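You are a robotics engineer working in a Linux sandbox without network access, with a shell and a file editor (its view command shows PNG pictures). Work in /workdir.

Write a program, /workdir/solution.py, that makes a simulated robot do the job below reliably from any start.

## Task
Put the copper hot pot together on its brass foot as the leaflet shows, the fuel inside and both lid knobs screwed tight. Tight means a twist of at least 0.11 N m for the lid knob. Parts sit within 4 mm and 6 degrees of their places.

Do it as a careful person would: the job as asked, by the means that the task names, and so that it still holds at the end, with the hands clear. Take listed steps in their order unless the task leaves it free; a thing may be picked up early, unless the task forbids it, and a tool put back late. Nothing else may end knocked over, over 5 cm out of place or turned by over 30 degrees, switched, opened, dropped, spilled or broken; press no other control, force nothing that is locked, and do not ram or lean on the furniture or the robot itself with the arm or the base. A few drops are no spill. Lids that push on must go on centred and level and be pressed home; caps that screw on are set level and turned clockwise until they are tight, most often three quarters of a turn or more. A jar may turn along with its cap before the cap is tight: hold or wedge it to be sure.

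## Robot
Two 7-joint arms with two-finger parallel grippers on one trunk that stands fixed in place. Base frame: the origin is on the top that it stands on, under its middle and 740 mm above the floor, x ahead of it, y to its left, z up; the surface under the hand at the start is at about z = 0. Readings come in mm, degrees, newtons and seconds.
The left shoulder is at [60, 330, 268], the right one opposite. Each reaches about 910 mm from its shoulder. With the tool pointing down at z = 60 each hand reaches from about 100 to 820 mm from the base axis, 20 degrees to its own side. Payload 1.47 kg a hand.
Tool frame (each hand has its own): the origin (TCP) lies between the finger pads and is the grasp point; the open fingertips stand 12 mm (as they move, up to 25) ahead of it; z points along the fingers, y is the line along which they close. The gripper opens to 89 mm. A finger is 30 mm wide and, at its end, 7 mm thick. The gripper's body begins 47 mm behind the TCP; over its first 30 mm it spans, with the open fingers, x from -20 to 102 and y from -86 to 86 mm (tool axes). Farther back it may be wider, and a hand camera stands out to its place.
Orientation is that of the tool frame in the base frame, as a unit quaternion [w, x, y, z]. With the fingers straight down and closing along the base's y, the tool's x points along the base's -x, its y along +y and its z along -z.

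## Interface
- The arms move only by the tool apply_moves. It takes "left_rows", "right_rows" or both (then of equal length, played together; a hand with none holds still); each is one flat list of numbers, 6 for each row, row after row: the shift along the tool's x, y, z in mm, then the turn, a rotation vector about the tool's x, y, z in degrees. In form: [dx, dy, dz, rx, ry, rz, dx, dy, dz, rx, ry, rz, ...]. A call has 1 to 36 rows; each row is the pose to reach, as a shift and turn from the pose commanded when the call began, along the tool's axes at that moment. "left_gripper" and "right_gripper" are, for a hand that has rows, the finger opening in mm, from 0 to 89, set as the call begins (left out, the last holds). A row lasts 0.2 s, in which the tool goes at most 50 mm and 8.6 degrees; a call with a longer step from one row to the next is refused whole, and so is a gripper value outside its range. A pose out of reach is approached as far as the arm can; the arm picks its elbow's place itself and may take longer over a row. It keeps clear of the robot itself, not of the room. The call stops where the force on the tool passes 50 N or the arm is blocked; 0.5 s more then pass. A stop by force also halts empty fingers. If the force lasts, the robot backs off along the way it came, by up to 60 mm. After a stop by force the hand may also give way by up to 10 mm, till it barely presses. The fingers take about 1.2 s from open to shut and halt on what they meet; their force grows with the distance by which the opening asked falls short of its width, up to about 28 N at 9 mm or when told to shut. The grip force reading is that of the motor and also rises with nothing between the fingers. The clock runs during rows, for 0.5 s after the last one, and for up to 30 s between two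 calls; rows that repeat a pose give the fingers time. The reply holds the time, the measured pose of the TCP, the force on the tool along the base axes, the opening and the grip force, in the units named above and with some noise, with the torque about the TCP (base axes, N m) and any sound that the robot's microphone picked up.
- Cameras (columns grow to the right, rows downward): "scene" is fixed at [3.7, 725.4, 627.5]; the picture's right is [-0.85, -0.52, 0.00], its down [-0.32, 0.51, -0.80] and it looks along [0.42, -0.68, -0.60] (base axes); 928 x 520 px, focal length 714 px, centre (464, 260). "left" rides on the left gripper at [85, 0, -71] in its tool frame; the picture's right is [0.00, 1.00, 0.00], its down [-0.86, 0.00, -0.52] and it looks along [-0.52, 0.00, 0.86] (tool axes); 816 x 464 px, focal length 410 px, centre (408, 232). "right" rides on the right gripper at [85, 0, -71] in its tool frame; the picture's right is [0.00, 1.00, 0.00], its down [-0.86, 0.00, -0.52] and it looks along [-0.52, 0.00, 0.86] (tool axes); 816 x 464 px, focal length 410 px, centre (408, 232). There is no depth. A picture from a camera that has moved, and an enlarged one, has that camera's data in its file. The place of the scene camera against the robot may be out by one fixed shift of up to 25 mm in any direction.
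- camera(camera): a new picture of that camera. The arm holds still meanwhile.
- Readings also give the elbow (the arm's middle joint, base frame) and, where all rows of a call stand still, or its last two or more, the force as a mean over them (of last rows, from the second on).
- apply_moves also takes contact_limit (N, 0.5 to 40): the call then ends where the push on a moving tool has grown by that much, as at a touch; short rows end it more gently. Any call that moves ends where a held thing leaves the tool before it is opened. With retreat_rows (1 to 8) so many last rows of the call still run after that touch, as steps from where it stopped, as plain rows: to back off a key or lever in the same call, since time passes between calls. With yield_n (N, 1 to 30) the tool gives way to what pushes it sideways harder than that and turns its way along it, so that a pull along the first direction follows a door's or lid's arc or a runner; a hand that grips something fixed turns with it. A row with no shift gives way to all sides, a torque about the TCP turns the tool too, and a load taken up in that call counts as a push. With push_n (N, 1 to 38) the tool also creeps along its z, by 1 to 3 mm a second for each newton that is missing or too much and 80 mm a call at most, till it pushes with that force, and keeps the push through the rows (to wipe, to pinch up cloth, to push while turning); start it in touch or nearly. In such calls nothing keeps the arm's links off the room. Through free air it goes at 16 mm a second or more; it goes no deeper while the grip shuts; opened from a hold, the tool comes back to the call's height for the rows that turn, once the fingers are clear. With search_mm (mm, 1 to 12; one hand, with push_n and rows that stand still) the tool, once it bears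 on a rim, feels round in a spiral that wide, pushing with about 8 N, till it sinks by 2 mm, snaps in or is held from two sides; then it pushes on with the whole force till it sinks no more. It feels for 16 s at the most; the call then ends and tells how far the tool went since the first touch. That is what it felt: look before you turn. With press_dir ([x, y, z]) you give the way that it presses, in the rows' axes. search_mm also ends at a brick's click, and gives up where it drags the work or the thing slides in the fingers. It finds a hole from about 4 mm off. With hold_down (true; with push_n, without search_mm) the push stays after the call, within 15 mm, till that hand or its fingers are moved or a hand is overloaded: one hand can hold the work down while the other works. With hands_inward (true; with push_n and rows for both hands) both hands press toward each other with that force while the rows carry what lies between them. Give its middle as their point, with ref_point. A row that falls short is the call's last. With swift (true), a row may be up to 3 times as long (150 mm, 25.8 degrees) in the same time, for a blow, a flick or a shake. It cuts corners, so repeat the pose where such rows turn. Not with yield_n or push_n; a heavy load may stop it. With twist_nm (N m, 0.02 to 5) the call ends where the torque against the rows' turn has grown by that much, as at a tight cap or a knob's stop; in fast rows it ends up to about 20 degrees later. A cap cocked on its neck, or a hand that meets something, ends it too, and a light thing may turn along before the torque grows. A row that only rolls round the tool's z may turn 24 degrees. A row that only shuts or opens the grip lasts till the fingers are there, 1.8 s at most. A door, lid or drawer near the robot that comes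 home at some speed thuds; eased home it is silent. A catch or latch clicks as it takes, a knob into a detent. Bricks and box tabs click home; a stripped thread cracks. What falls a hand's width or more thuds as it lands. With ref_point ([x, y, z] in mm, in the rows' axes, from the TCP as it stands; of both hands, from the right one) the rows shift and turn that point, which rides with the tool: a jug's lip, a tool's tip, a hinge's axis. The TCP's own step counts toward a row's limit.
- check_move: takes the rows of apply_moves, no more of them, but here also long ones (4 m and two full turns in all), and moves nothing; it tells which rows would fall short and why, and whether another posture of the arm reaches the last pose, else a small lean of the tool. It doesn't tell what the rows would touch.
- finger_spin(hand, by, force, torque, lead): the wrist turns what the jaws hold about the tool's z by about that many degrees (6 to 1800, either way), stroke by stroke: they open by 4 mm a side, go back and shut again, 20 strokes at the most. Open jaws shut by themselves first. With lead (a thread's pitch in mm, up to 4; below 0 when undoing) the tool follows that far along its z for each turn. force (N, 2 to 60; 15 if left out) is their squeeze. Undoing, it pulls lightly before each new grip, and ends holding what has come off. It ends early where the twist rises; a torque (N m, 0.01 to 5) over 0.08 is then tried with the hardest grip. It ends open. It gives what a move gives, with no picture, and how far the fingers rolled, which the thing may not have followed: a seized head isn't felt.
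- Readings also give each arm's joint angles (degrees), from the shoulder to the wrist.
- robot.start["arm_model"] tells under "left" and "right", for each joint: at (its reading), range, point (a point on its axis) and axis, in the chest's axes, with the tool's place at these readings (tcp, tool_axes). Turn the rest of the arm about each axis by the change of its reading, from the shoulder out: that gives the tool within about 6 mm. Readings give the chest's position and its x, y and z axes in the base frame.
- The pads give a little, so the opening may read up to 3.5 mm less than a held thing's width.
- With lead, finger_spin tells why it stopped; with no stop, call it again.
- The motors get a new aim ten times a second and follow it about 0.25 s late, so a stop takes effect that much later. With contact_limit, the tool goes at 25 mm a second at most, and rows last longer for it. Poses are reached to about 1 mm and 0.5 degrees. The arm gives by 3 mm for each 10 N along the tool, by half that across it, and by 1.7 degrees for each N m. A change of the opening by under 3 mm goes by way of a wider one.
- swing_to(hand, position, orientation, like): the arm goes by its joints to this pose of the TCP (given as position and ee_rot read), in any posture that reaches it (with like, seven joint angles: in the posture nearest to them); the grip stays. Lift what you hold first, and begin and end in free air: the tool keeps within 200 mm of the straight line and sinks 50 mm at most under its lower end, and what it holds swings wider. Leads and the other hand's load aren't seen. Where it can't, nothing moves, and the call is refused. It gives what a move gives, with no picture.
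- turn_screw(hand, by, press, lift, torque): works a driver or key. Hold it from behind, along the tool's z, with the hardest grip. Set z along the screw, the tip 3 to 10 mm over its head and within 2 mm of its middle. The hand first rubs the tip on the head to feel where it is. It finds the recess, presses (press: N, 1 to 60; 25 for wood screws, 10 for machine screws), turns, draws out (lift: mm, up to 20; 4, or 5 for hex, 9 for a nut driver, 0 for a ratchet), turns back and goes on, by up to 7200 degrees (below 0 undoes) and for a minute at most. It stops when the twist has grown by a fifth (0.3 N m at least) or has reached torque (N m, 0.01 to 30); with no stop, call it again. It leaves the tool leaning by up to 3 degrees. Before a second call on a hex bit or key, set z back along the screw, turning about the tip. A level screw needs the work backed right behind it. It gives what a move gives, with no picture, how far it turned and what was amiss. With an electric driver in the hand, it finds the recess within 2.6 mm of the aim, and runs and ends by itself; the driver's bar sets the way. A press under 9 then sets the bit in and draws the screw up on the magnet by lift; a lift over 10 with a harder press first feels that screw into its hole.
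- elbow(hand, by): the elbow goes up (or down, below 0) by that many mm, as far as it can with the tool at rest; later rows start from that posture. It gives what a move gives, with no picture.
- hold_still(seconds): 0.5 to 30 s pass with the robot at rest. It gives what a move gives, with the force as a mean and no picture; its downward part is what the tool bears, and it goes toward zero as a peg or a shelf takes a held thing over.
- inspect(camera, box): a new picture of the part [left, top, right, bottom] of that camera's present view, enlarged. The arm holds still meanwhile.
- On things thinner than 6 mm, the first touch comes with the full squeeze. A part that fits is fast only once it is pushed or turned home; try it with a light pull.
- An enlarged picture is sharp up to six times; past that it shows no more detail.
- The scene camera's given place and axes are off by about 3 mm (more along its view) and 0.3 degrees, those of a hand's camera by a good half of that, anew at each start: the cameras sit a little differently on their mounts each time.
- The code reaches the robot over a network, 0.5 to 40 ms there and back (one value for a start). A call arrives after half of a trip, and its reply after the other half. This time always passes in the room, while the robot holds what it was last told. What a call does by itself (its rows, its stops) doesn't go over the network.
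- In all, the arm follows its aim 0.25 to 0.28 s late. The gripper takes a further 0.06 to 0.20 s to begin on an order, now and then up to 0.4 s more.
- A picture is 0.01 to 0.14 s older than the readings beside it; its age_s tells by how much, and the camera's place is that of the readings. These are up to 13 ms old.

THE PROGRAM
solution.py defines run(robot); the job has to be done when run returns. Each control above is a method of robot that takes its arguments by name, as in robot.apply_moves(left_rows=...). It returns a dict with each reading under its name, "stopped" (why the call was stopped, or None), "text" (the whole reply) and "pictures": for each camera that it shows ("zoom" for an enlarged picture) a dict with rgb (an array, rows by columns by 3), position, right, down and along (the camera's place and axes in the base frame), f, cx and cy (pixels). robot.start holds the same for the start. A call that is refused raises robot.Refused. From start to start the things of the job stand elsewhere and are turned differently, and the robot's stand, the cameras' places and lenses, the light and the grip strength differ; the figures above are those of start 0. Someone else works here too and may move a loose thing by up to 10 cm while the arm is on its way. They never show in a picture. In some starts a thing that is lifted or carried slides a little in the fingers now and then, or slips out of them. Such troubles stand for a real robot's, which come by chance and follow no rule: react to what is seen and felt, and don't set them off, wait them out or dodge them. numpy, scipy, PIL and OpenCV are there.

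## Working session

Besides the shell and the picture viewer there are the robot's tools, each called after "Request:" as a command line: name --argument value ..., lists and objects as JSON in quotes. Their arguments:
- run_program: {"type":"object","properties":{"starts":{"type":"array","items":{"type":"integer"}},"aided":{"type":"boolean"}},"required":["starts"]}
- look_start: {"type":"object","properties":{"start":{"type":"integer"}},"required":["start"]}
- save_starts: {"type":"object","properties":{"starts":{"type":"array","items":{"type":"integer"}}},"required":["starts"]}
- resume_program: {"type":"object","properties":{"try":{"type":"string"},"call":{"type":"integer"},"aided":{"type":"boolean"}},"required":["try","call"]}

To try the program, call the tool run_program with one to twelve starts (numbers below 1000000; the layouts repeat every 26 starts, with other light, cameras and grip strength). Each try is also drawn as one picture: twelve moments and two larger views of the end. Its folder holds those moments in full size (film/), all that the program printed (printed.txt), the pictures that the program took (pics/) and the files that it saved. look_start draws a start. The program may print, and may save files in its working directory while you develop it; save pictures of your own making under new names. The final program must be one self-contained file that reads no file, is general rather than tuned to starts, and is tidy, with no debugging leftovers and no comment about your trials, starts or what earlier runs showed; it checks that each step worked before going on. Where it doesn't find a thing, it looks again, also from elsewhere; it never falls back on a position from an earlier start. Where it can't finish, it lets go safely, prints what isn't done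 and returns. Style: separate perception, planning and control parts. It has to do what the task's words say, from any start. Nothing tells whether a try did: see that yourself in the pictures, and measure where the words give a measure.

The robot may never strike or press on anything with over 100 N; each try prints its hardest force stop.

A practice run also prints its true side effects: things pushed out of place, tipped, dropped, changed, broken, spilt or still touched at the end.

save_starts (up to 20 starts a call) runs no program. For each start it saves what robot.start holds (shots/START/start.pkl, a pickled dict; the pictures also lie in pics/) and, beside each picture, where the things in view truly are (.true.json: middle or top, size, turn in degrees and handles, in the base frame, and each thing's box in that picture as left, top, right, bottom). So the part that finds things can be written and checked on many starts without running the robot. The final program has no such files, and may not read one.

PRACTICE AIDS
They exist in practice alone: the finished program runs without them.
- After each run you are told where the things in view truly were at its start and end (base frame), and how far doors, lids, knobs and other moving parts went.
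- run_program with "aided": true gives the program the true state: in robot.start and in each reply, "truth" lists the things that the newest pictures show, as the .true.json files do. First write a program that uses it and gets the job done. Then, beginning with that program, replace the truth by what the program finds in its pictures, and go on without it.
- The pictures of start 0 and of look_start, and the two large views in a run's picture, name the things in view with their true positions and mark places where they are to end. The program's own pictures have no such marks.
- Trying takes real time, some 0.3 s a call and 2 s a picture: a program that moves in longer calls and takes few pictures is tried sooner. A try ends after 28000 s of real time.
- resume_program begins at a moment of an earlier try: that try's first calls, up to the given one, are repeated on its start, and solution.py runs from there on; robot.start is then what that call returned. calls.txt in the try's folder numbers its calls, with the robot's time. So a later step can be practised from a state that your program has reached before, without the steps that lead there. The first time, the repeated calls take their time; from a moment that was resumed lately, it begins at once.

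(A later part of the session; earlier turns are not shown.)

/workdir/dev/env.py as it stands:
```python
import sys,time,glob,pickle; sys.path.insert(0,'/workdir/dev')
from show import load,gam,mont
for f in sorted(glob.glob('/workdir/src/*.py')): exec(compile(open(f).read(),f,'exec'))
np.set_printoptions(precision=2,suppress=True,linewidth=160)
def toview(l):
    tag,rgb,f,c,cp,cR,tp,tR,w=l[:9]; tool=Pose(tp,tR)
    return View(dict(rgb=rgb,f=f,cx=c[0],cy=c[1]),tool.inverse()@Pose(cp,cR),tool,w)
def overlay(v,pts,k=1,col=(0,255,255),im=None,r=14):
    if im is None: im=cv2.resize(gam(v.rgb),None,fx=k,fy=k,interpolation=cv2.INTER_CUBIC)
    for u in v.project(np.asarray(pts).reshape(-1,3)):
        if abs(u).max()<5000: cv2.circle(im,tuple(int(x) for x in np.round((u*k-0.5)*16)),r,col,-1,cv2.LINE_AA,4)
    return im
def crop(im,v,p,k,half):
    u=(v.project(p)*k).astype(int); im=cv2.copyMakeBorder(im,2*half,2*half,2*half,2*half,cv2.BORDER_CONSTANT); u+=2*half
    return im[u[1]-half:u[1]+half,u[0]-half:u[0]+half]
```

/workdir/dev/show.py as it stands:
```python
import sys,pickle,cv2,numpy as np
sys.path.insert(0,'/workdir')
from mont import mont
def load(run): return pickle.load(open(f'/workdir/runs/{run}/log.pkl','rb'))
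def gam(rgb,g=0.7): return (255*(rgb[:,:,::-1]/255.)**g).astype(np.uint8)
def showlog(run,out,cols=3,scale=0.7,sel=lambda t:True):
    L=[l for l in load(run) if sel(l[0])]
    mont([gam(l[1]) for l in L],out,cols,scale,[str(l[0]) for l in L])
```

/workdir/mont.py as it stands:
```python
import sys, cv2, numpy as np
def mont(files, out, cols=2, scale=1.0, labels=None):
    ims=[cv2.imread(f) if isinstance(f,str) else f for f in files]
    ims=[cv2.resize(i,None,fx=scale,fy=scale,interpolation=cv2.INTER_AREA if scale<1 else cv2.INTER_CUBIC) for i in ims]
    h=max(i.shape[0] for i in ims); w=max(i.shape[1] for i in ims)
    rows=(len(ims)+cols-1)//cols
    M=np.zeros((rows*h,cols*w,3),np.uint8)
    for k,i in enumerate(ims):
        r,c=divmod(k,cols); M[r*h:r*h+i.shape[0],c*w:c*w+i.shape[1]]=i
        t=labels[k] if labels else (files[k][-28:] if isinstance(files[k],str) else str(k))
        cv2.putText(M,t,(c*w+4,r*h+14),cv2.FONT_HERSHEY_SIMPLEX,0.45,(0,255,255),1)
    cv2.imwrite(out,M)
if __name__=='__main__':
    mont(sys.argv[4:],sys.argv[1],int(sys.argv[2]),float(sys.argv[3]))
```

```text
  rel -160 18 {'stopped': None, 'text': 'right hand would fall short: row 11, 12, 13, 14, 15, 16, 17, 18 (row 11: the arm is stretched; short by 70.0 mm and 0.0 degrees; no clear posture reaches the last pose from here)', 'right hand would fall short': 'row 11, 12, 13, 14, 15, 16, 17, 18 (row 11: the arm is stretched; short by 70.0 mm and 0.0 degrees; no clear posture reaches the last pose from here)'}
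  rel -120 18 right hand would fall short: row 11, 12, 13, 14, 15, 16, 17, 18 (row 11: the arm is stretched; short by 67.0 mm and 2.0 degrees; no clear posture reaches the last pose from here; it does with the tool turned by [20.0, 22.0, 0.0] degrees about the base axes)
  rel -80 18 right hand would fall short: row 11, 12, 13, 14, 15, 16, 17, 18 (row 11: the arm is stretched; short by 69.0 mm and 4.0 degrees; no clear posture reaches the last pose from here; it does with the tool turned by [22.0, 20.0, 0.0] degrees about the base axes)
  rel -40 18 right hand would fall short: row 11, 12, 13, 14, 15, 16, 17, 18 (row 11: the arm is stretched; short by 63.0 mm and 5.0 degrees; no clear posture reaches the last pose from here; it does with the tool turned by [24.0, 18.0, 0.0] degrees about the base axes)
  rel 0 18 right hand would fall short: row 11, 12, 13, 14, 15, 16, 17, 18 (row 11: the arm is stretched; short by 70.0 mm and 8.0 degrees; no clear posture reaches the last pose from here; it does with the tool turned by [25.0, 16.0, 0.0] degrees about the base axes)
  rel 40 18 right hand would fall short: row 11, 12, 13, 14, 15, 16, 17, 18 (row 11: the arm is stretched; short by 60.0 mm and 160.0 degrees; no clear posture reaches the last pose from here; it does with the tool turned by [27.0, 14.0, 0.0] degrees about the base axes)
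  rel 80 18 right hand would fall short: row 9, 10, 11, 12, 13, 14, 15, 16, 17, 18 (row 9: joint 7 at its end (1 is at the shoulder); short by 34.0 mm and 101.0 degrees; no clear posture reaches the last pose from here; it does with the tool turned by [28.0, 11.0, 0.0] de
  rel 120 18 right hand would fall short: row 8, 9, 10, 11, 12, 13, 14, 15, 16, 17, 18 (row 8: joint 7 at its end (1 is at the shoulder); short by 26.0 mm and 80.0 degrees; no clear posture reaches the last pose from here)
  rel 160 20 right hand would fall short: row 8, 9, 10, 11, 12, 13, 14, 15, 16, 17, 18, 19, 20 (row 8: joint 7 at its end (1 is at the shoulder); short by 18.0 mm and 69.0 degrees; no clear posture reaches the last pose from here)

start 5: the program ran to its end; ended at 33 s after 22 calls; force stops 0; side effects: none; picture: runs/013_start5/film.png
truly, at the start (base frame, mm): brass foot middle [277.0, 83.0, 7.0], turned -68.0 degrees; fuel cup middle [424.0, 227.0, 11.0], turned 103.0 degrees; fuel tablet middle [466.0, 154.0, 9.0], turned -178.0 degrees; vented stand middle [454.0, 322.0, 29.0], turned 87.0 degrees; copper bowl middle [245.0, 308.0, 38.0], turned 32.0 degrees; copper chimney middle [436.0, -27.0, 35.0], turned 44.0 degrees; ring lid middle [288.0, -118.0, 16.0], turned -86.0 degrees; brass damper middle [427.0, -152.0, 16.0], turned -71.0 degrees; lid knob middle [494.0, -135.0, 13.0], turned -95.0 degrees; lid knob middle [455.0, -291.0, 13.0], turned 43.0 degrees; copper pot leaflet middle [634.0, 83.0, 133.0], turned -88.0 degrees; slotted divider middle [346.0, -386.0, 37.0], turned 0.0 degrees; bitter melon ring middle [375.0, 508.0, 13.0], turned 141.0 degrees; bitter melon ring middle [302.0, 508.0, 13.0], turned 124.0 degrees; slotted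 divider middle [346.0, -421.0, 37.0], turned 0.0 degrees; food tray middle [266.0, 545.0, 6.0], turned -90.0 degrees
truly, at the end (base frame, mm): brass foot middle [277.0, 83.0, 7.0], turned -68.0 degrees; fuel cup middle [424.0, 227.0, 11.0], turned 103.0 degrees; fuel tablet middle [466.0, 154.0, 9.0], turned -178.0 degrees; vented stand middle [454.0, 322.0, 29.0], turned 87.0 degrees; copper bowl middle [245.0, 308.0, 38.0], turned 32.0 degrees; copper chimney middle [436.0, -27.0, 35.0], turned 44.0 degrees; ring lid middle [288.0, -118.0, 16.0], turned -86.0 degrees; brass damper middle [427.0, -152.0, 16.0], turned -71.0 degrees; lid knob middle [494.0, -135.0, 13.0], turned -95.0 degrees; lid knob middle [455.0, -291.0, 13.0], turned 43.0 degrees; slotted divider middle [346.0, -491.0, 37.0], turned 0.0 degrees; slotted divider middle [346.0, -456.0, 37.0], turned 0.0 degrees; pierced corn round middle [156.0, 582.0, 17.0], turned 90.0 degrees; fish cake tube middle [131.0, 695.0, 17.0], turned 141.0 degrees; pierced corn round middle [229.0, 582.0, 17.0], turned 107.0 degrees; pierced lotus slice middle [208.0, 695.0, 12.0], turned 141.0 degrees
right 35 None [-0.2   0.95 -0.3 ] -79.4 8.2
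right -5 None [ 0.23  2.5  -0.6 ] -87.2 11.8
left -25 None [-0.51 -0.38 -0.6 ] 87.1 21.8
left 15 None [ 0.83  2.61 -0.1 ] 93.8 24.5
left 55 None [-2.05  0.9   1.2 ] 102.0 27.3
left 95 None [ 0.7  -1.67 -2.4 ] 112.2 30.0
left foot dist 328.7826029460805 -48.69931949228719
right foot dist 466.5383156826457 62.28149837181665

start 8: the program ran to its end; ended at 34 s after 22 calls; force stops 0; side effects: none; picture: runs/013_start8/film.png
truly, at the start (base frame, mm): brass foot middle [265.0, 66.0, 7.0], turned -96.0 degrees; fuel cup middle [451.0, 179.0, 11.0], turned -111.0 degrees; fuel tablet middle [478.0, 71.0, 9.0], turned 83.0 degrees; vented stand middle [451.0, 287.0, 29.0], turned 104.0 degrees; copper bowl middle [272.0, 293.0, 38.0], turned -3.0 degrees; copper chimney middle [404.0, 101.0, 35.0], turned 90.0 degrees; ring lid middle [249.0, -245.0, 16.0], turned 73.0 degrees; brass damper middle [393.0, -30.0, 16.0], turned -179.0 degrees; lid knob middle [274.0, -94.0, 13.0], turned 54.0 degrees; lid knob middle [434.0, -302.0, 13.0], turned 166.0 degrees; copper pot leaflet middle [633.0, 52.0, 133.0], turned -91.0 degrees; skewer leaflet middle [609.0, 655.0, 133.0], turned -90.0 degrees; slotted divider middle [346.0, -386.0, 37.0], turned 0.0 degrees; slotted divider middle [346.0, -421.0, 37.0], turned 0.0 degrees; slotted divider middle [346.0, -456.0, 37.0], turned 0.0 degrees; food tray middle [266.0, 545.0, 6.0], turned -90.0 degrees
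truly, at the end (base frame, mm): brass foot middle [265.0, 66.0, 7.0], turned -96.0 degrees; fuel cup middle [451.0, 179.0, 11.0], turned -111.0 degrees; fuel tablet middle [478.0, 71.0, 9.0], turned 83.0 degrees; vented stand middle [451.0, 287.0, 29.0], turned 104.0 degrees; copper bowl middle [272.0, 293.0, 38.0], turned -3.0 degrees; copper chimney middle [404.0, 101.0, 35.0], turned 90.0 degrees; ring lid middle [249.0, -245.0, 16.0], turned 73.0 degrees; brass damper middle [393.0, -30.0, 16.0], turned -179.0 degrees; lid knob middle [274.0, -94.0, 13.0], turned 54.0 degrees; lid knob middle [434.0, -302.0, 13.0], turned 166.0 degrees; slotted divider middle [346.0, -491.0, 37.0], turned 0.0 degrees; slotted divider middle [346.0, -456.0, 37.0], turned 0.0 degrees; pierced corn round middle [156.0, 582.0, 17.0], turned 90.0 degrees; fish cake tube middle [131.0, 695.0, 17.0], turned 141.0 degrees; pierced corn round middle [229.0, 582.0, 17.0], turned 107.0 degrees; pierced lotus slice middle [208.0, 695.0, 12.0], turned 141.0 degrees
right 35 None [-0.6  -0.15  0.4 ] -85.4 8.2
right -5 None [ 3.23  1.6  -0.8 ] -92.6 11.8
left -25 None [ 0.49 -0.48  0.1 ] 98.3 22.6
left 15 None [-0.87 -1.39  0.5 ] 107.0 25.3
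left 55 None [-0.85 -0.4  -0.9 ] 117.6 28.2
left 95 None [-2.    1.63 -0.8 ] 127.6 31.0
left foot dist 334.2469147202409 -52.17011928855923
right foot dist 445.9159113554931 62.63044712079539

start 10: the program ran to its end; ended at 34 s after 22 calls; force stops 0; side effects: none; picture: runs/013_start10/film.png
truly, at the start (base frame, mm): brass foot middle [140.0, -4.0, 7.0], turned -96.0 degrees; fuel cup middle [447.0, 176.0, 11.0], turned 82.0 degrees; fuel tablet middle [439.0, 89.0, 9.0], turned -61.0 degrees; vented stand middle [451.0, 323.0, 29.0], turned -10.0 degrees; copper bowl middle [262.0, 218.0, 38.0], turned 47.0 degrees; copper chimney middle [416.0, 6.0, 35.0], turned -141.0 degrees; ring lid middle [238.0, -210.0, 16.0], turned 82.0 degrees; brass damper middle [516.0, -292.0, 16.0], turned 61.0 degrees; lid knob middle [391.0, -233.0, 13.0], turned -152.0 degrees; lid knob middle [453.0, -111.0, 13.0], turned -170.0 degrees; copper pot leaflet middle [630.0, 70.0, 133.0], turned -90.0 degrees; slotted divider middle [346.0, -386.0, 37.0], turned 0.0 degrees; slotted divider middle [346.0, -421.0, 37.0], turned 0.0 degrees; slotted divider middle [346.0, -456.0, 37.0], turned 0.0 degrees; slotted divider middle [346.0, -491.0, 37.0], turned 0.0 degrees; nine-cell pot leaflet middle [630.0, -645.0, 133.0], turned -90.0 degrees
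truly, at the end (base frame, mm): brass foot middle [140.0, -4.0, 7.0], turned -96.0 degrees; fuel cup middle [447.0, 176.0, 11.0], turned 82.0 degrees; fuel tablet middle [439.0, 89.0, 9.0], turned -61.0 degrees; vented stand middle [451.0, 323.0, 29.0], turned -10.0 degrees; copper bowl middle [262.0, 218.0, 38.0], turned 47.0 degrees; copper chimney middle [416.0, 6.0, 35.0], turned -141.0 degrees; ring lid middle [238.0, -210.0, 16.0], turned 82.0 degrees; brass damper middle [516.0, -292.0, 16.0], turned 61.0 degrees; lid knob middle [391.0, -233.0, 13.0], turned -152.0 degrees; lid knob middle [453.0, -111.0, 13.0], turned -170.0 degrees; slotted divider middle [346.0, -491.0, 37.0], turned 0.0 degrees; slotted divider middle [346.0, -456.0, 37.0], turned 0.0 degrees; pierced corn round middle [156.0, 582.0, 17.0], turned 90.0 degrees; fish cake tube middle [131.0, 695.0, 17.0], turned 141.0 degrees; pierced corn round middle [229.0, 582.0, 17.0], turned 107.0 degrees; pierced lotus slice middle [208.0, 695.0, 12.0], turned 141.0 degrees
right 35 None [1.9  1.45 0.3 ] -100.7 8.2
right -5 None [-1.37  1.   -0.4 ] -111.4 11.0
left -25 None [1.39 2.42 0.1 ] 84.6 21.9
left 15 None [ 1.53  1.31 -1.6 ] 91.7 24.9
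left 55 None [ 0.15 -1.   -1.  ] 99.9 28.4
left 95 None [ 0.4  -1.47  1.3 ] 109.1 31.2
left foot dist 343.4472302989209 -76.53022177043584
right foot dist 335.6724594005293 76.21214708367323

start 14: the program ran to its end; ended at 31 s after 30 calls; force stops 0; side effects: none; picture: runs/013_start14/film.png
truly, at the start (base frame, mm): brass foot middle [283.0, 409.0, 7.0], turned -106.0 degrees; fuel cup middle [467.0, 441.0, 11.0], turned 23.0 degrees; fuel tablet middle [337.0, 272.0, 9.0], turned 117.0 degrees; vented stand middle [459.0, 705.0, 29.0], turned -27.0 degrees; copper bowl middle [218.0, 612.0, 38.0], turned -98.0 degrees; copper chimney middle [359.0, 548.0, 35.0], turned 171.0 degrees; ring lid middle [319.0, 136.0, 16.0], turned 87.0 degrees; brass damper middle [460.0, 596.0, 16.0], turned -56.0 degrees; lid knob middle [449.0, 283.0, 13.0], turned 73.0 degrees; lid knob middle [443.0, 96.0, 13.0], turned 170.0 degrees; slotted divider middle [346.0, -36.0, 37.0], turned 0.0 degrees; slotted divider middle [346.0, -72.0, 37.0], turned 0.0 degrees; slotted divider middle [346.0, -106.0, 37.0], turned 0.0 degrees; divider rack middle [346.0, -89.0, 14.0], turned -90.0 degrees; slotted divider middle [346.0, -142.0, 37.0], turned 0.0 degrees; bitter melon ring middle [157.0, 858.0, 13.0], turned 90.0 degrees
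truly, at the end (base frame, mm): brass foot middle [283.0, 409.0, 7.0], turned -106.0 degrees; fuel cup middle [467.0, 441.0, 11.0], turned 23.0 degrees; fuel tablet middle [337.0, 272.0, 9.0], turned 117.0 degrees; vented stand middle [459.0, 705.0, 29.0], turned -27.0 degrees; copper bowl middle [218.0, 612.0, 38.0], turned -98.0 degrees; copper chimney middle [359.0, 548.0, 35.0], turned 171.0 degrees; ring lid middle [319.0, 136.0, 16.0], turned 87.0 degrees; brass damper middle [460.0, 596.0, 16.0], turned -56.0 degrees; lid knob middle [449.0, 283.0, 13.0], turned 73.0 degrees; lid knob middle [443.0, 96.0, 13.0], turned 170.0 degrees; bitter melon ring middle [157.0, 858.0, 13.0], turned 90.0 degrees; bitter melon ring middle [229.0, 858.0, 13.0], turned 107.0 degrees; square pot middle [346.0, -325.0, 32.0], turned -90.0 degrees; bitter melon ring middle [303.0, 858.0, 13.0], turned 124.0 degrees; food tray middle [266.0, 895.0, 6.0], turned -90.0 degrees; pierced corn round middle [157.0, 932.0, 17.0], turned 90.0 degrees
pose from here; it does with the tool turned by [30.0, 2.0, 0.0] degrees about the base axes)', 'right hand would fall short': 'row 11, 12, 13, 14, 15, 16, 17, 18, 19 (row 11: the arm is stretched; short by 76.0 mm and 0.0 degrees; no clear posture reaches the last pose from here; it does with the tool turned by [30.0, 2.0, 0.0] degrees about the base axes)'}
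  rel -120 19 right hand would fall short: row 11, 12, 13, 14, 15, 16, 17, 18, 19 (row 11: the arm is stretched; short by 69.0 mm and 2.0 degrees; no clear posture reaches the last pose from here; it does with the tool turned by [30.0, -1.0, 0.0] degrees about the base axes
  rel -80 19 right hand would fall short: row 11, 12, 13, 14, 15, 16, 17, 18, 19 (row 11: the arm is stretched; short by 69.0 mm and 4.0 degrees; no clear posture reaches the last pose from here; it does with the tool turned by [30.0, -4.0, 0.0] degrees about the base axes
  rel -40 19 right hand would fall short: row 11, 12, 13, 14, 15, 16, 17, 18, 19 (row 11: the arm is stretched; short by 76.0 mm and 6.0 degrees; no clear posture reaches the last pose from here; it does with the tool turned by [29.0, -6.0, 0.0] degrees about the base axes
  rel 0 19 right hand would fall short: row 11, 12, 13, 14, 15, 16, 17, 18, 19 (row 11: the arm is stretched; short by 78.0 mm and 8.0 degrees; no clear posture reaches the last pose from here; it does with the tool turned by [29.0, -9.0, 0.0] degrees about the base axes
  rel 40 19 right hand would fall short: row 11, 12, 13, 14, 15, 16, 17, 18, 19 (row 11: the arm is stretched; short by 78.0 mm and 10.0 degrees; no clear posture reaches the last pose from here; it does with the tool turned by [28.0, -11.0, 0.0] degrees about the base ax
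  rel 80 19 right hand would fall short: row 10, 11, 12, 13, 14, 15, 16, 17, 18, 19 (row 10: joint 7 at its end (1 is at the shoulder); short by 36.0 mm and 108.0 degrees; no clear posture reaches the last pose from here)
  rel 120 19 right hand would fall short: row 9, 10, 11, 12, 13, 14, 15, 16, 17, 18, 19 (row 9: joint 7 at its end (1 is at the shoulder); short by 27.0 mm and 85.0 degrees; no clear posture reaches the last pose from here; it does with the tool turned by [29.0, 7.0, 0.0] 
  rel 160 20 right hand would fall short: row 9, 10, 11, 12, 13, 14, 15, 16, 17, 18, 19, 20 (row 9: joint 7 at its end (1 is at the shoulder); short by 18.0 mm and 65.0 degrees; no clear posture reaches the last pose from here; it does with the tool turned by [30.0, 4.0, 0

start 15: the program ran to its end; ended at 35 s after 22 calls; force stops 0; side effects: none; picture: runs/013_start15/film.png
truly, at the start (base frame, mm): brass foot middle [251.0, 67.0, 7.0], turned 124.0 degrees; fuel cup middle [406.0, 131.0, 11.0], turned 56.0 degrees; fuel tablet middle [388.0, 50.0, 9.0], turned 1.0 degrees; vented stand middle [486.0, 328.0, 29.0], turned -89.0 degrees; copper bowl middle [336.0, 275.0, 38.0], turned -3.0 degrees; copper chimney middle [469.0, 12.0, 35.0], turned 84.0 degrees; ring lid middle [302.0, -168.0, 16.0], turned 37.0 degrees; brass damper middle [456.0, -141.0, 16.0], turned 92.0 degrees; lid knob middle [527.0, -211.0, 13.0], turned 8.0 degrees; lid knob middle [503.0, -260.0, 13.0], turned -151.0 degrees; copper pot leaflet middle [633.0, 40.0, 133.0], turned -88.0 degrees; slotted divider middle [346.0, -386.0, 37.0], turned 0.0 degrees; slotted divider middle [346.0, -421.0, 37.0], turned 0.0 degrees; slotted divider middle [346.0, -456.0,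 37.0], turned 0.0 degrees; divider rack middle [346.0, -439.0, 14.0], turned -90.0 degrees; slotted divider middle [346.0, -491.0, 37.0], turned 0.0 degrees
truly, at the end (base frame, mm): brass foot middle [251.0, 67.0, 7.0], turned 124.0 degrees; fuel cup middle [406.0, 131.0, 11.0], turned 56.0 degrees; fuel tablet middle [388.0, 50.0, 9.0], turned 1.0 degrees; vented stand middle [486.0, 328.0, 29.0], turned -89.0 degrees; copper bowl middle [336.0, 275.0, 38.0], turned -3.0 degrees; copper chimney middle [469.0, 12.0, 35.0], turned 84.0 degrees; ring lid middle [302.0, -168.0, 16.0], turned 37.0 degrees; brass damper middle [456.0, -141.0, 16.0], turned 92.0 degrees; slotted divider middle [346.0, -491.0, 37.0], turned 0.0 degrees; slotted divider middle [346.0, -456.0, 37.0], turned 0.0 degrees; pierced corn round middle [156.0, 582.0, 17.0], turned 90.0 degrees; fish cake tube middle [131.0, 695.0, 17.0], turned 141.0 degrees; pierced corn round middle [229.0, 582.0, 17.0], turned 107.0 degrees; pierced lotus slice middle [208.0, 695.0, 12.0], turned 141.0 degrees; slotted divider middle [346.0, -421.0, 37.0], turned 0.0 degrees; square pot middle [346.0, -675.0, 32.0], turned -90.0 degrees
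right 35 None [ 0.5   0.65 -1.8 ] -91.4 8.2
right -5 None [1.03 0.5  0.2 ] -99.6 11.0
left -25 None [-0.11 -0.28 -1.  ] 82.6 21.0
left 15 None [1.43 0.51 0.2 ] 90.0 24.5
left 55 None [-1.95 -2.6   0.4 ] 98.1 27.5
left 95 None [1.   2.53 0.7 ] 106.5 31.1
left foot dist 325.0384592629002 -54.01150635073812
right foot dist 440.55646630142655 64.30740594582406

start 18: the program ran to its end; ended at 33 s after 21 calls; force stops 0; side effects: none; picture: runs/013_start18/film.png
truly, at the start (base frame, mm): brass foot middle [258.0, 198.0, 7.0], turned -81.0 degrees; fuel cup middle [454.0, 288.0, 11.0], turned -56.0 degrees; fuel tablet middle [408.0, 210.0, 9.0], turned 104.0 degrees; vented stand middle [395.0, 425.0, 29.0], turned 92.0 degrees; copper bowl middle [236.0, 422.0, 38.0], turned -101.0 degrees; copper chimney middle [433.0, 115.0, 35.0], turned 104.0 degrees; ring lid middle [180.0, -32.0, 16.0], turned 14.0 degrees; brass damper middle [523.0, -186.0, 16.0], turned -122.0 degrees; lid knob middle [481.0, -69.0, 13.0], turned -103.0 degrees; lid knob middle [340.0, 72.0, 13.0], turned 32.0 degrees; pierced corn round middle [229.0, 682.0, 17.0], turned 107.0 degrees; pierced corn round middle [157.0, 682.0, 17.0], turned 90.0 degrees; copper pot leaflet middle [632.0, 160.0, 133.0], turned -89.0 degrees; pierced lotus slice middle [208.0, 795.0, 12.0], turned 141.0 degrees; pierced corn round middle [303.0, 682.0, 17.0], turned 124.0 degrees; fish cake tube middle [131.0, 795.0, 17.0], turned 141.0 degrees
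truly, at the end (base frame, mm): brass foot middle [258.0, 198.0, 7.0], turned -81.0 degrees; fuel cup middle [454.0, 288.0, 11.0], turned -56.0 degrees; fuel tablet middle [408.0, 210.0, 9.0], turned 104.0 degrees; vented stand middle [395.0, 425.0, 29.0], turned 92.0 degrees; copper bowl middle [236.0, 422.0, 38.0], turned -101.0 degrees; copper chimney middle [433.0, 115.0, 35.0], turned 104.0 degrees; ring lid middle [180.0, -32.0, 16.0], turned 14.0 degrees; brass damper middle [523.0, -186.0, 16.0], turned -122.0 degrees; lid knob middle [481.0, -69.0, 13.0], turned -103.0 degrees; lid knob middle [340.0, 72.0, 13.0], turned 32.0 degrees; pierced corn round middle [157.0, 682.0, 17.0], turned 90.0 degrees; square pot middle [346.0, -575.0, 32.0], turned -90.0 degrees; bitter melon ring middle [157.0, 608.0, 13.0], turned 90.0 degrees; pierced corn round middle [229.0, 682.0, 17.0], turned 107.0 degrees; bitter melon ring middle [229.0, 608.0, 13.0], turned 107.0 degrees; food tray middle [266.0, 645.0, 6.0], turned -90.0 degrees
right 35 None [ 0.6  -0.35 -1.2 ] -81.2 8.2
right -5 None [ 1.03 -0.3  -0.2 ] -88.6 11.7
left -25 None [-0.51  2.02  2.1 ] 66.6 19.5
left 15 None [ 1.93 -2.09 -2.6 ] 76.9 23.1
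left 55 None [-2.65 -4.7   1.7 ] 84.7 25.8
left 95 None [ 4.6   1.33 -1.3 ] 92.6 29.3
left foot dist 237.9663841806233 -33.690067525979785
right foot dist 563.9042471909571 69.44395478041653

start 20: the program ran to its end; ended at 33 s after 39 calls; force stops 0; side effects: none; picture: runs/013_start20/film.png
truly, at the start (base frame, mm): brass foot middle [248.0, 420.0, 7.0], turned -90.0 degrees; fuel cup middle [432.0, 509.0, 11.0], turned 102.0 degrees; fuel tablet middle [407.0, 434.0, 9.0], turned -10.0 degrees; vented stand middle [357.0, 641.0, 29.0], turned 94.0 degrees; copper bowl middle [51.0, 571.0, 38.0], turned -172.0 degrees; copper chimney middle [427.0, 339.0, 35.0], turned 84.0 degrees; ring lid middle [246.0, 144.0, 16.0], turned -162.0 degrees; brass damper middle [453.0, 126.0, 16.0], turned -100.0 degrees; lid knob middle [263.0, 576.0, 13.0], turned 92.0 degrees; lid knob middle [106.0, 426.0, 13.0], turned 38.0 degrees; slotted divider middle [296.0, -36.0, 37.0], turned 0.0 degrees; slotted divider middle [296.0, -72.0, 37.0], turned 0.0 degrees; bitter melon ring middle [107.0, 858.0, 13.0], turned 90.0 degrees; slotted divider middle [296.0, -106.0, 37.0], turned 0.0 degrees; bitter melon ring middle [179.0, 858.0, 13.0], turned 107.0 degrees; divider rack middle [296.0, -89.0, 14.0], turned -90.0 degrees
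truly, at the end (base frame, mm): brass foot middle [248.0, 420.0, 7.0], turned -90.0 degrees; fuel cup middle [432.0, 509.0, 11.0], turned 102.0 degrees; vented stand middle [357.0, 641.0, 29.0], turned 94.0 degrees; copper bowl middle [51.0, 571.0, 38.0], turned -172.0 degrees; copper chimney middle [427.0, 339.0, 35.0], turned 84.0 degrees; ring lid middle [246.0, 144.0, 16.0], turned -162.0 degrees; brass damper middle [453.0, 126.0, 16.0], turned -100.0 degrees; lid knob middle [263.0, 576.0, 13.0], turned 92.0 degrees; lid knob middle [106.0, 426.0, 13.0], turned 38.0 degrees; bitter melon ring middle [179.0, 858.0, 13.0], turned 107.0 degrees; bitter melon ring middle [107.0, 858.0, 13.0], turned 90.0 degrees; bitter melon ring middle [253.0, 858.0, 13.0], turned 124.0 degrees; square pot middle [296.0, -325.0, 32.0], turned -90.0 degrees; bitter melon ring middle [325.0, 858.0, 13.0], turned 141.0 degrees; food tray middle [216.0, 895.0, 6.0], turned -90.0 degrees; pierced corn round middle [179.0, 932.0, 17.0], turned 107.0 degrees
160 19 {'stopped': None, 'text': 'right hand would fall short: row 11, 12, 13, 14, 15, 16, 17, 18, 19 (row 11: the arm is stretched; short by 112.0 mm and 0.0 degrees; no clear posture reaches the last pose from here; it does with the tool turned by [30.0, 3.0, 0.0] degrees about the base axes)', 'right hand would fall short': 'row 11, 12, 13, 14, 15, 16, 17, 18, 19 (row 11: the arm is stretched; short by 112.0 mm and 0.0 degrees; no clear posture reaches the last pose from here; it does with the tool turned by [30.0, 3.0, 0.0] degrees about the base axes)'}
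  rel -120 19 right hand would fall short: row 11, 12, 13, 14, 15, 16, 17, 18, 19 (row 11: the arm is stretched; short by 112.0 mm and 3.0 degrees; no clear posture reaches the last pose from here; it does with the tool turned by [30.0, 0.0, 0.0] degrees about the base axes
  rel -80 19 right hand would fall short: row 11, 12, 13, 14, 15, 16, 17, 18, 19 (row 11: the arm is stretched; short by 112.0 mm and 6.0 degrees; no clear posture reaches the last pose from here; it does with the tool turned by [30.0, -2.0, 0.0] degrees about the base axe
  rel -40 19 right hand would fall short: row 11, 12, 13, 14, 15, 16, 17, 18, 19 (row 11: the arm is stretched; short by 109.0 mm and 8.0 degrees; no clear posture reaches the last pose from here; it does with the tool turned by [30.0, -5.0, 0.0] degrees about the base axe
  rel 0 19 right hand would fall short: row 11, 12, 13, 14, 15, 16, 17, 18, 19 (row 11: the arm is stretched; short by 102.0 mm and 10.0 degrees; no clear posture reaches the last pose from here)
  rel 40 19 right hand would fall short: row 11, 12, 13, 14, 15, 16, 17, 18, 19 (row 11: the arm is stretched; short by 99.0 mm and 14.0 degrees; no clear posture reaches the last pose from here)
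  rel 80 19 right hand would fall short: row 10, 11, 12, 13, 14, 15, 16, 17, 18, 19 (row 10: joint 7 at its end (1 is at the shoulder); short by 36.0 mm and 110.0 degrees; no clear posture reaches the last pose from here)
  rel 120 19 right hand would fall short: row 9, 10, 11, 12, 13, 14, 15, 16, 17, 18, 19 (row 9: joint 7 at its end (1 is at the shoulder); short by 25.0 mm and 84.0 degrees; no clear posture reaches the last pose from here)
  rel 160 20 right hand would fall short: row 8, 9, 10, 11, 12, 13, 14, 15, 16, 17, 18, 19, 20 (row 8: joint 7 at its end (1 is at the shoulder); short by 19.0 mm and 73.0 degrees; no clear posture reaches the last pose from here; it does with the tool turned by [29.0, 6.0

start 22: the program ran to its end; ended at 35 s after 22 calls; force stops 0; side effects: none; picture: runs/013_start22/film.png
truly, at the start (base frame, mm): brass foot middle [249.0, 85.0, 7.0], turned -157.0 degrees; fuel cup middle [428.0, 205.0, 11.0], turned 21.0 degrees; fuel tablet middle [409.0, 43.0, 9.0], turned 9.0 degrees; vented stand middle [415.0, 321.0, 29.0], turned 97.0 degrees; copper bowl middle [238.0, 295.0, 38.0], turned 0.0 degrees; copper chimney middle [474.0, -27.0, 35.0], turned 85.0 degrees; ring lid middle [304.0, -129.0, 16.0], turned -91.0 degrees; brass damper middle [485.0, -242.0, 16.0], turned -51.0 degrees; lid knob middle [169.0, -156.0, 13.0], turned 169.0 degrees; lid knob middle [527.0, -172.0, 13.0], turned -109.0 degrees; copper pot leaflet middle [630.0, 70.0, 133.0], turned -90.0 degrees; bitter melon ring middle [375.0, 508.0, 13.0], turned 141.0 degrees; bitter melon ring middle [303.0, 508.0, 13.0], turned 124.0 degrees; slotted divider middle [346.0, -386.0, 37.0], turned 0.0 degrees; bitter melon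 ring middle [229.0, 508.0, 13.0], turned 107.0 degrees; slotted divider middle [346.0, -422.0, 37.0], turned 0.0 degrees
truly, at the end (base frame, mm): brass foot middle [249.0, 85.0, 7.0], turned -157.0 degrees; fuel cup middle [428.0, 205.0, 11.0], turned 21.0 degrees; fuel tablet middle [409.0, 43.0, 9.0], turned 9.0 degrees; vented stand middle [415.0, 321.0, 29.0], turned 97.0 degrees; copper bowl middle [238.0, 295.0, 38.0], turned 0.0 degrees; copper chimney middle [474.0, -27.0, 35.0], turned 85.0 degrees; ring lid middle [304.0, -129.0, 16.0], turned -91.0 degrees; brass damper middle [485.0, -242.0, 16.0], turned -51.0 degrees; lid knob middle [169.0, -156.0, 13.0], turned 169.0 degrees; lid knob middle [527.0, -172.0, 13.0], turned -109.0 degrees; slotted divider middle [346.0, -492.0, 37.0], turned 0.0 degrees; slotted divider middle [346.0, -456.0, 37.0], turned 0.0 degrees; pierced corn round middle [157.0, 582.0, 17.0], turned 90.0 degrees; fish cake tube middle [131.0, 695.0, 17.0], turned 141.0 degrees; pierced corn round middle [229.0, 582.0, 17.0], turned 107.0 degrees; pierced lotus slice middle [208.0, 695.0, 12.0], turned 141.0 degrees
right 35 None [-0.4  -0.25 -0.1 ] -79.1 8.4
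right -5 None [ 1.23 -0.5  -0.2 ] -86.9 11.2
left -25 None [-0.11 -0.88 -0.4 ] 91.9 21.4
left 15 None [ 1.23 -0.19 -0.9 ] 99.4 25.1
left 55 None [-0.35  0.6   2.3 ] 108.0 28.1
left 95 None [ 0.4   0.03 -2.7 ] 119.3 31.8
left foot dist 309.4285054742048 -52.35237935989236
right foot dist 456.0109647804535 65.51445119457586

start 25: the program ran to its end; ended at 29 s after 21 calls; force stops 0; side effects: none; picture: runs/013_start25/film.png
truly, at the start (base frame, mm): brass foot middle [272.0, 176.0, 7.0], turned -101.0 degrees; fuel cup middle [444.0, 272.0, 11.0], turned -4.0 degrees; fuel tablet middle [431.0, 195.0, 9.0], turned 96.0 degrees; vented stand middle [398.0, 391.0, 29.0], turned 102.0 degrees; copper bowl middle [234.0, 431.0, 38.0], turned -1.0 degrees; copper chimney middle [463.0, 42.0, 35.0], turned 81.0 degrees; ring lid middle [238.0, -38.0, 16.0], turned -30.0 degrees; brass damper middle [400.0, -158.0, 16.0], turned -32.0 degrees; lid knob middle [406.0, 121.0, 13.0], turned -119.0 degrees; lid knob middle [439.0, -22.0, 13.0], turned -61.0 degrees; copper pot leaflet middle [637.0, 223.0, 133.0], turned -90.0 degrees; bitter melon ring middle [375.0, 608.0, 13.0], turned 141.0 degrees; bitter melon ring middle [303.0, 608.0, 13.0], turned 124.0 degrees; pierced corn round middle [375.0, 682.0, 17.0], turned 141.0 degrees; bitter melon ring middle [229.0, 608.0, 13.0], turned 107.0 degrees; pierced corn round middle [303.0, 682.0, 17.0], turned 124.0 degrees
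truly, at the end (base frame, mm): brass foot middle [272.0, 176.0, 7.0], turned -101.0 degrees; fuel cup middle [444.0, 272.0, 11.0], turned -4.0 degrees; fuel tablet middle [431.0, 195.0, 9.0], turned 96.0 degrees; vented stand middle [398.0, 391.0, 29.0], turned 102.0 degrees; copper bowl middle [234.0, 431.0, 38.0], turned -1.0 degrees; copper chimney middle [463.0, 42.0, 35.0], turned 81.0 degrees; ring lid middle [238.0, -38.0, 16.0], turned -30.0 degrees; brass damper middle [400.0, -158.0, 16.0], turned -32.0 degrees; lid knob middle [406.0, 121.0, 13.0], turned -119.0 degrees; lid knob middle [439.0, -22.0, 13.0], turned -61.0 degrees; square pot middle [346.0, -575.0, 32.0], turned -90.0 degrees; pierced corn round middle [157.0, 682.0, 17.0], turned 90.0 degrees; bitter melon ring middle [157.0, 608.0, 13.0], turned 90.0 degrees; pierced corn round middle [229.0, 682.0, 17.0], turned 107.0 degrees; bitter melon ring middle [229.0, 608.0, 13.0], turned 107.0 degrees; food tray middle [266.0, 645.0, 6.0], turned -90.0 degrees
right 35 None [0.2  0.75 1.3 ] -87.7 8.3
right -5 None [-1.07 -0.7  -0.1 ] -95.1 11.0
left -25 None [ 0.69 -0.18 -0.9 ] 79.7 17.5
left 15 None [-1.87  0.71 -0.4 ] 87.2 20.3
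left 55 None [-0.75 -0.9  -0.8 ] 94.9 23.3
left 95 None [ 1.2  -1.37  4.3 ] 102.5 26.1
left foot dist 262.03053257206494 -35.995220874722705
right foot dist 548.6164416056084 67.2676645131363
```

```bash
cd /workdir; for s in 2 3 14 20; do echo == $s; grep -A9 "^left foot" runs/013_start$s/printed.txt | cut -c1-250; done; cd dev; python3 -c "
from show import *
showlog('013_start3','../v/a.png',3,0.7)
showlog('013_start10','../v/b.png',3,0.7)"
```

```text
== 2
left foot dist 166.86521506892922 13.869686438505038
  rel -160 16 {'stopped': None, 'text': "left hand would fall short: row 11, 12, 13, 14, 15, 16 (row 11: the arm would meet the robot's body; short by 34.0 mm and 0.0 degrees; no clear posture reaches the last pose from here; it does with the tool tu
  rel -120 14 left hand would fall short: row 8, 9, 10, 11, 12, 13, 14 (row 8: the arm would meet the robot's body; short by 1.0 mm and 7.0 degrees; another posture of the arm reaches the last pose)
  rel -80 13 left hand would fall short: row 13 (row 13: joint 2, 4 at its end (1 is at the shoulder); short by 16.0 mm and 0.0 degrees; another posture of the arm reaches the last pose)
  rel -40 11 left hand would fall short: row 11 (row 11: joint 2, 4 at its end (1 is at the shoulder); short by 18.0 mm and 0.0 degrees; another posture of the arm reaches the last pose)
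  rel 0 9 left hand would fall short: row 9 (row 9: joint 2, 4 at its end (1 is at the shoulder); short by 14.0 mm and 0.0 degrees; another posture of the arm reaches the last pose)
  rel 40 9 left hand would fall short: row 9 (row 9: joint 2, 4 at its end (1 is at the shoulder); short by 16.0 mm and 0.0 degrees; another posture of the arm reaches the last pose)
  rel 80 9 left hand would fall short: row 9 (row 9: joint 2, 4 at its end (1 is at the shoulder); short by 16.0 mm and 0.0 degrees; another posture of the arm reaches the last pose)
  rel 120 9 left hand would fall short: row 9 (row 9: joint 2, 4 at its end (1 is at the shoulder); short by 16.0 mm and 0.0 degrees; another posture of the arm reaches the last pose)
  rel 160 10 left hand would fall short: row 8, 9, 10 (row 8: the arm would meet the robot's body; short by 18.0 mm and 0.0 degrees; no clear posture reaches the last pose from here; it does with the tool turned by [-15.0, 2.0, 0.0] degrees about the
== 3
left foot dist 169.49926253526885 18.221159593044895
  rel -160 16 {'stopped': None, 'text': "left hand would fall short: row 11, 12, 13, 14, 15, 16 (row 11: the arm would meet the robot's body; short by 34.0 mm and 0.0 degrees; no clear posture reaches the last pose from here; it does with the tool tu
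  rel -120 14 left hand would fall short: row 8, 9, 10, 11, 12, 13, 14 (row 8: the arm would meet the robot's body; short by 1.0 mm and 8.0 degrees; another posture of the arm reaches the last pose)
  rel -80 13 every row is in reach
  rel -40 11 every row is in reach
  rel 0 9 every row is in reach
  rel 40 9 every row is in reach
  rel 80 9 every row is in reach
  rel 120 9 every row is in reach
  rel 160 10 left hand would fall short: row 8, 9, 10 (row 8: the arm would meet the robot's body; short by 8.0 mm and 0.0 degrees; no clear posture reaches the last pose from here; it does with the tool turned by [-15.0, 0.0, 0.0] degrees about the 
== 14
left foot dist 236.57979626333267 19.507204527196915
right foot dist 771.9132075563936 73.20833183157077
  rel -160 19 {'stopped': None, 'text': 'right hand would fall short: row 11, 12, 13, 14, 15, 16, 17, 18, 19 (row 11: the arm is stretched; short by 76.0 mm and 0.0 degrees; no clear posture reaches the last pose from here; it does with the tool turn
  rel -120 19 right hand would fall short: row 11, 12, 13, 14, 15, 16, 17, 18, 19 (row 11: the arm is stretched; short by 69.0 mm and 2.0 degrees; no clear posture reaches the last pose from here; it does with the tool turned by [30.0, -1.0, 0.0] deg
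  rel -80 19 right hand would fall short: row 11, 12, 13, 14, 15, 16, 17, 18, 19 (row 11: the arm is stretched; short by 69.0 mm and 4.0 degrees; no clear posture reaches the last pose from here; it does with the tool turned by [30.0, -4.0, 0.0] degr
  rel -40 19 right hand would fall short: row 11, 12, 13, 14, 15, 16, 17, 18, 19 (row 11: the arm is stretched; short by 76.0 mm and 6.0 degrees; no clear posture reaches the last pose from here; it does with the tool turned by [29.0, -6.0, 0.0] degr
  rel 0 19 right hand would fall short: row 11, 12, 13, 14, 15, 16, 17, 18, 19 (row 11: the arm is stretched; short by 78.0 mm and 8.0 degrees; no clear posture reaches the last pose from here; it does with the tool turned by [29.0, -9.0, 0.0] degree
  rel 40 19 right hand would fall short: row 11, 12, 13, 14, 15, 16, 17, 18, 19 (row 11: the arm is stretched; short by 78.0 mm and 10.0 degrees; no clear posture reaches the last pose from here; it does with the tool turned by [28.0, -11.0, 0.0] deg
  rel 80 19 right hand would fall short: row 10, 11, 12, 13, 14, 15, 16, 17, 18, 19 (row 10: joint 7 at its end (1 is at the shoulder); short by 36.0 mm and 108.0 degrees; no clear posture reaches the last pose from here)
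  rel 120 19 right hand would fall short: row 9, 10, 11, 12, 13, 14, 15, 16, 17, 18, 19 (row 9: joint 7 at its end (1 is at the shoulder); short by 27.0 mm and 85.0 degrees; no clear posture reaches the last pose from here; it does with the tool turn
== 20
left foot dist 208.43224318708465 25.581529257938886
  rel -160 16 {'stopped': None, 'text': "left hand would fall short: row 12, 15, 16 (row 12: the arm would meet the robot's body; short by 41.0 mm and 0.0 degrees; another posture of the arm reaches the last pose)", 'left hand would fall short': "row
  rel -120 14 every row is in reach
  rel -80 12 every row is in reach
  rel -40 11 every row is in reach
  rel 0 9 every row is in reach
  rel 40 9 every row is in reach
  rel 80 9 every row is in reach
  rel 120 9 every row is in reach
  rel 160 11 every row is in reach
```

View /workdir/v/a.png

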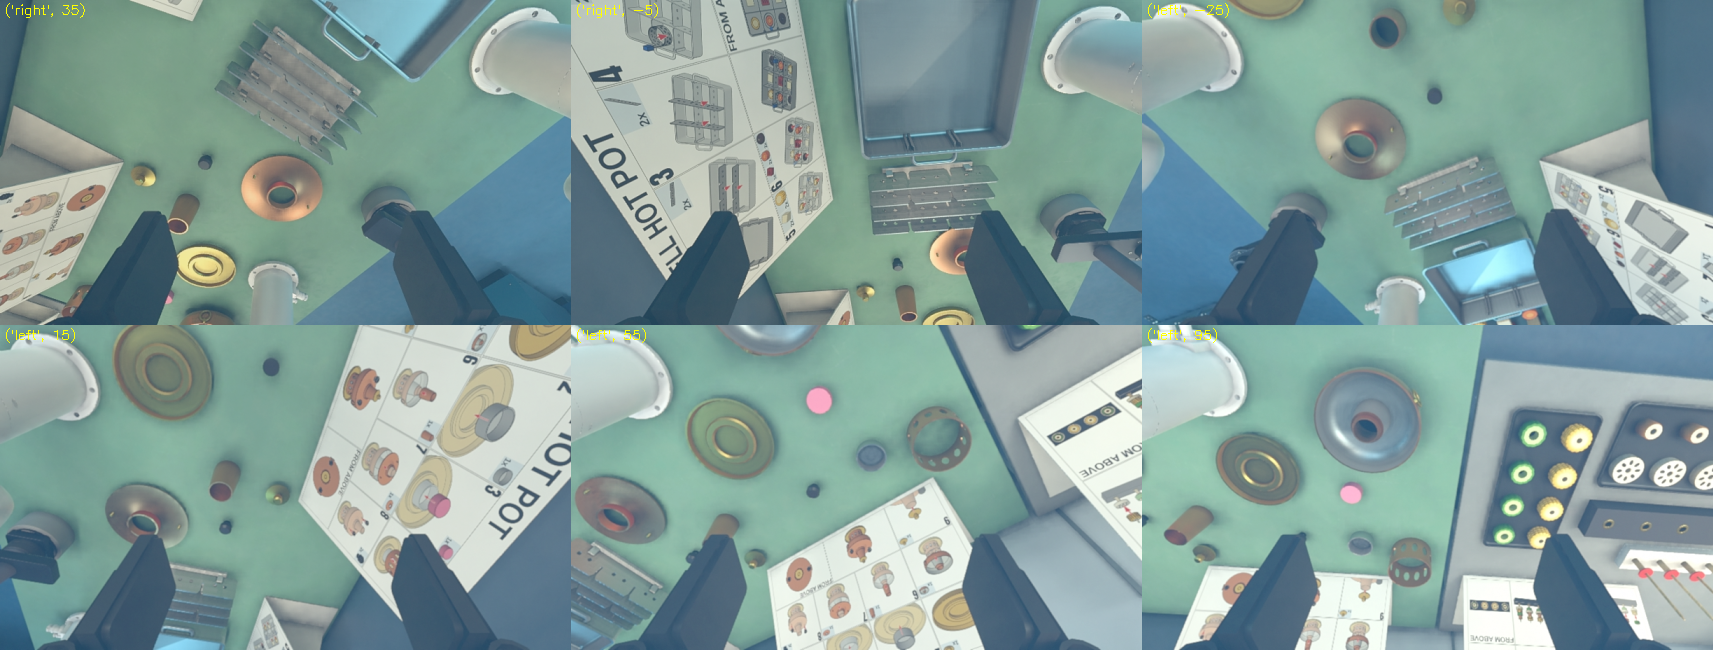

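View /workdir/v/b.png

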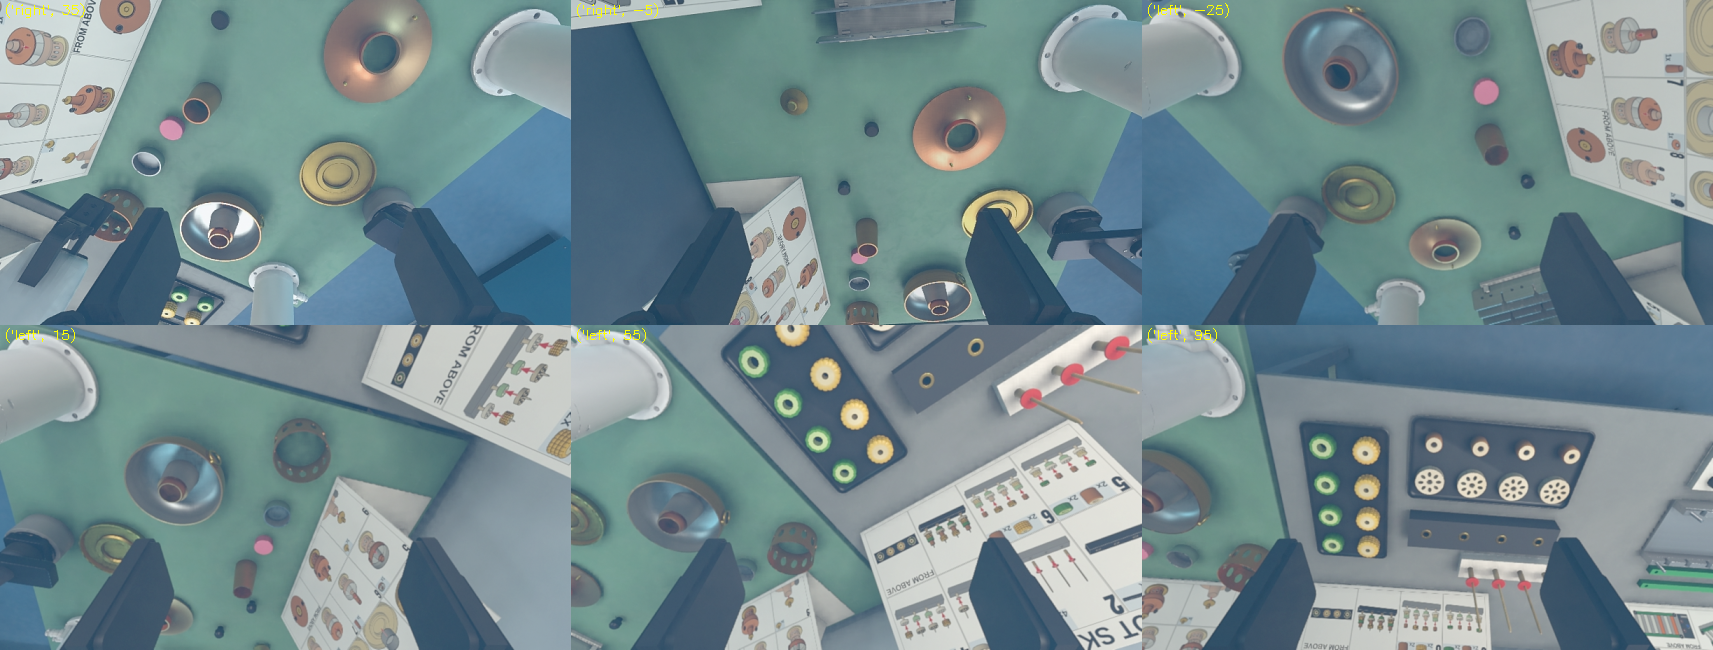

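```bash
cd /workdir/dev && cat > s1.py <<'EOF'
from env import *
RUNS=[1,2,3,5,8,10,14,15,18,20,22,25]
def matmask(v):
    t=np.log(cv2.GaussianBlur(v.rgb.astype(np.float32),(0,0),1.0)+4)
    ch=np.dstack([t[...,1]-t[...,0],t[...,1]-t[...,2]])
    g=ch[::4,::4].reshape(-1,2); g=g[(g>0.03).all(1)&(g.sum(1)>0.2)]
    m=np.median(g,0); return ch,m,len(g)
ims=[];lab=[]
for s in RUNS:
    for l in load(f'013_start{s}')[0:4:3]:
        v=toview(l); ch,m,n=matmask(v); print(s,l[0],m,n)
        ims.append(np.dstack([np.clip(128+300*(ch[...,1]-m[1]),0,255),np.clip(128+300*(ch[...,0]-m[0]),0,255)*0+128,np.clip(128+300*(ch[...,0]-m[0]),0,255)]).astype(np.uint8)); lab.append(str(s))
mont(ims[:12],'../v/a.png',3,0.7,lab[:12])
EOF
python3 s1.py
```

```text
1 ('right', 35) [0.4 0.1] 10892
1 ('left', 15) [0.41 0.09] 9174
2 ('right', 35) [0.36 0.1 ] 10294
2 ('left', 15) [0.42 0.09] 7903
3 ('right', 35) [0.36 0.18] 11146
3 ('left', 15) [0.39 0.12] 8834
5 ('right', 35) [0.37 0.13] 9200
5 ('left', 15) [0.42 0.07] 5895
8 ('right', 35) [0.4  0.04] 4473
8 ('left', 15) [0.37 0.09] 7250
10 ('right', 35) [0.4  0.06] 7132
10 ('left', 15) [0.41 0.07] 6395
14 ('right', 35) [0.43 0.06] 9512
14 ('left', 15) [0.41 0.11] 9258
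15 ('right', 35) [0.42 0.09] 8566
15 ('left', 15) [0.4  0.07] 6515
18 ('right', 35) [0.39 0.11] 10110
18 ('left', 15) [0.4  0.11] 9272
20 ('right', 35) [0.43 0.05] 6299
20 ('left', 15) [0.42 0.07] 7024
22 ('right', 35) [0.43 0.08] 8125
22 ('left', 15) [0.44 0.07] 5905
25 ('right', 35) [0.42 0.07] 9658
25 ('left', 15) [0.36 0.11] 8836
```

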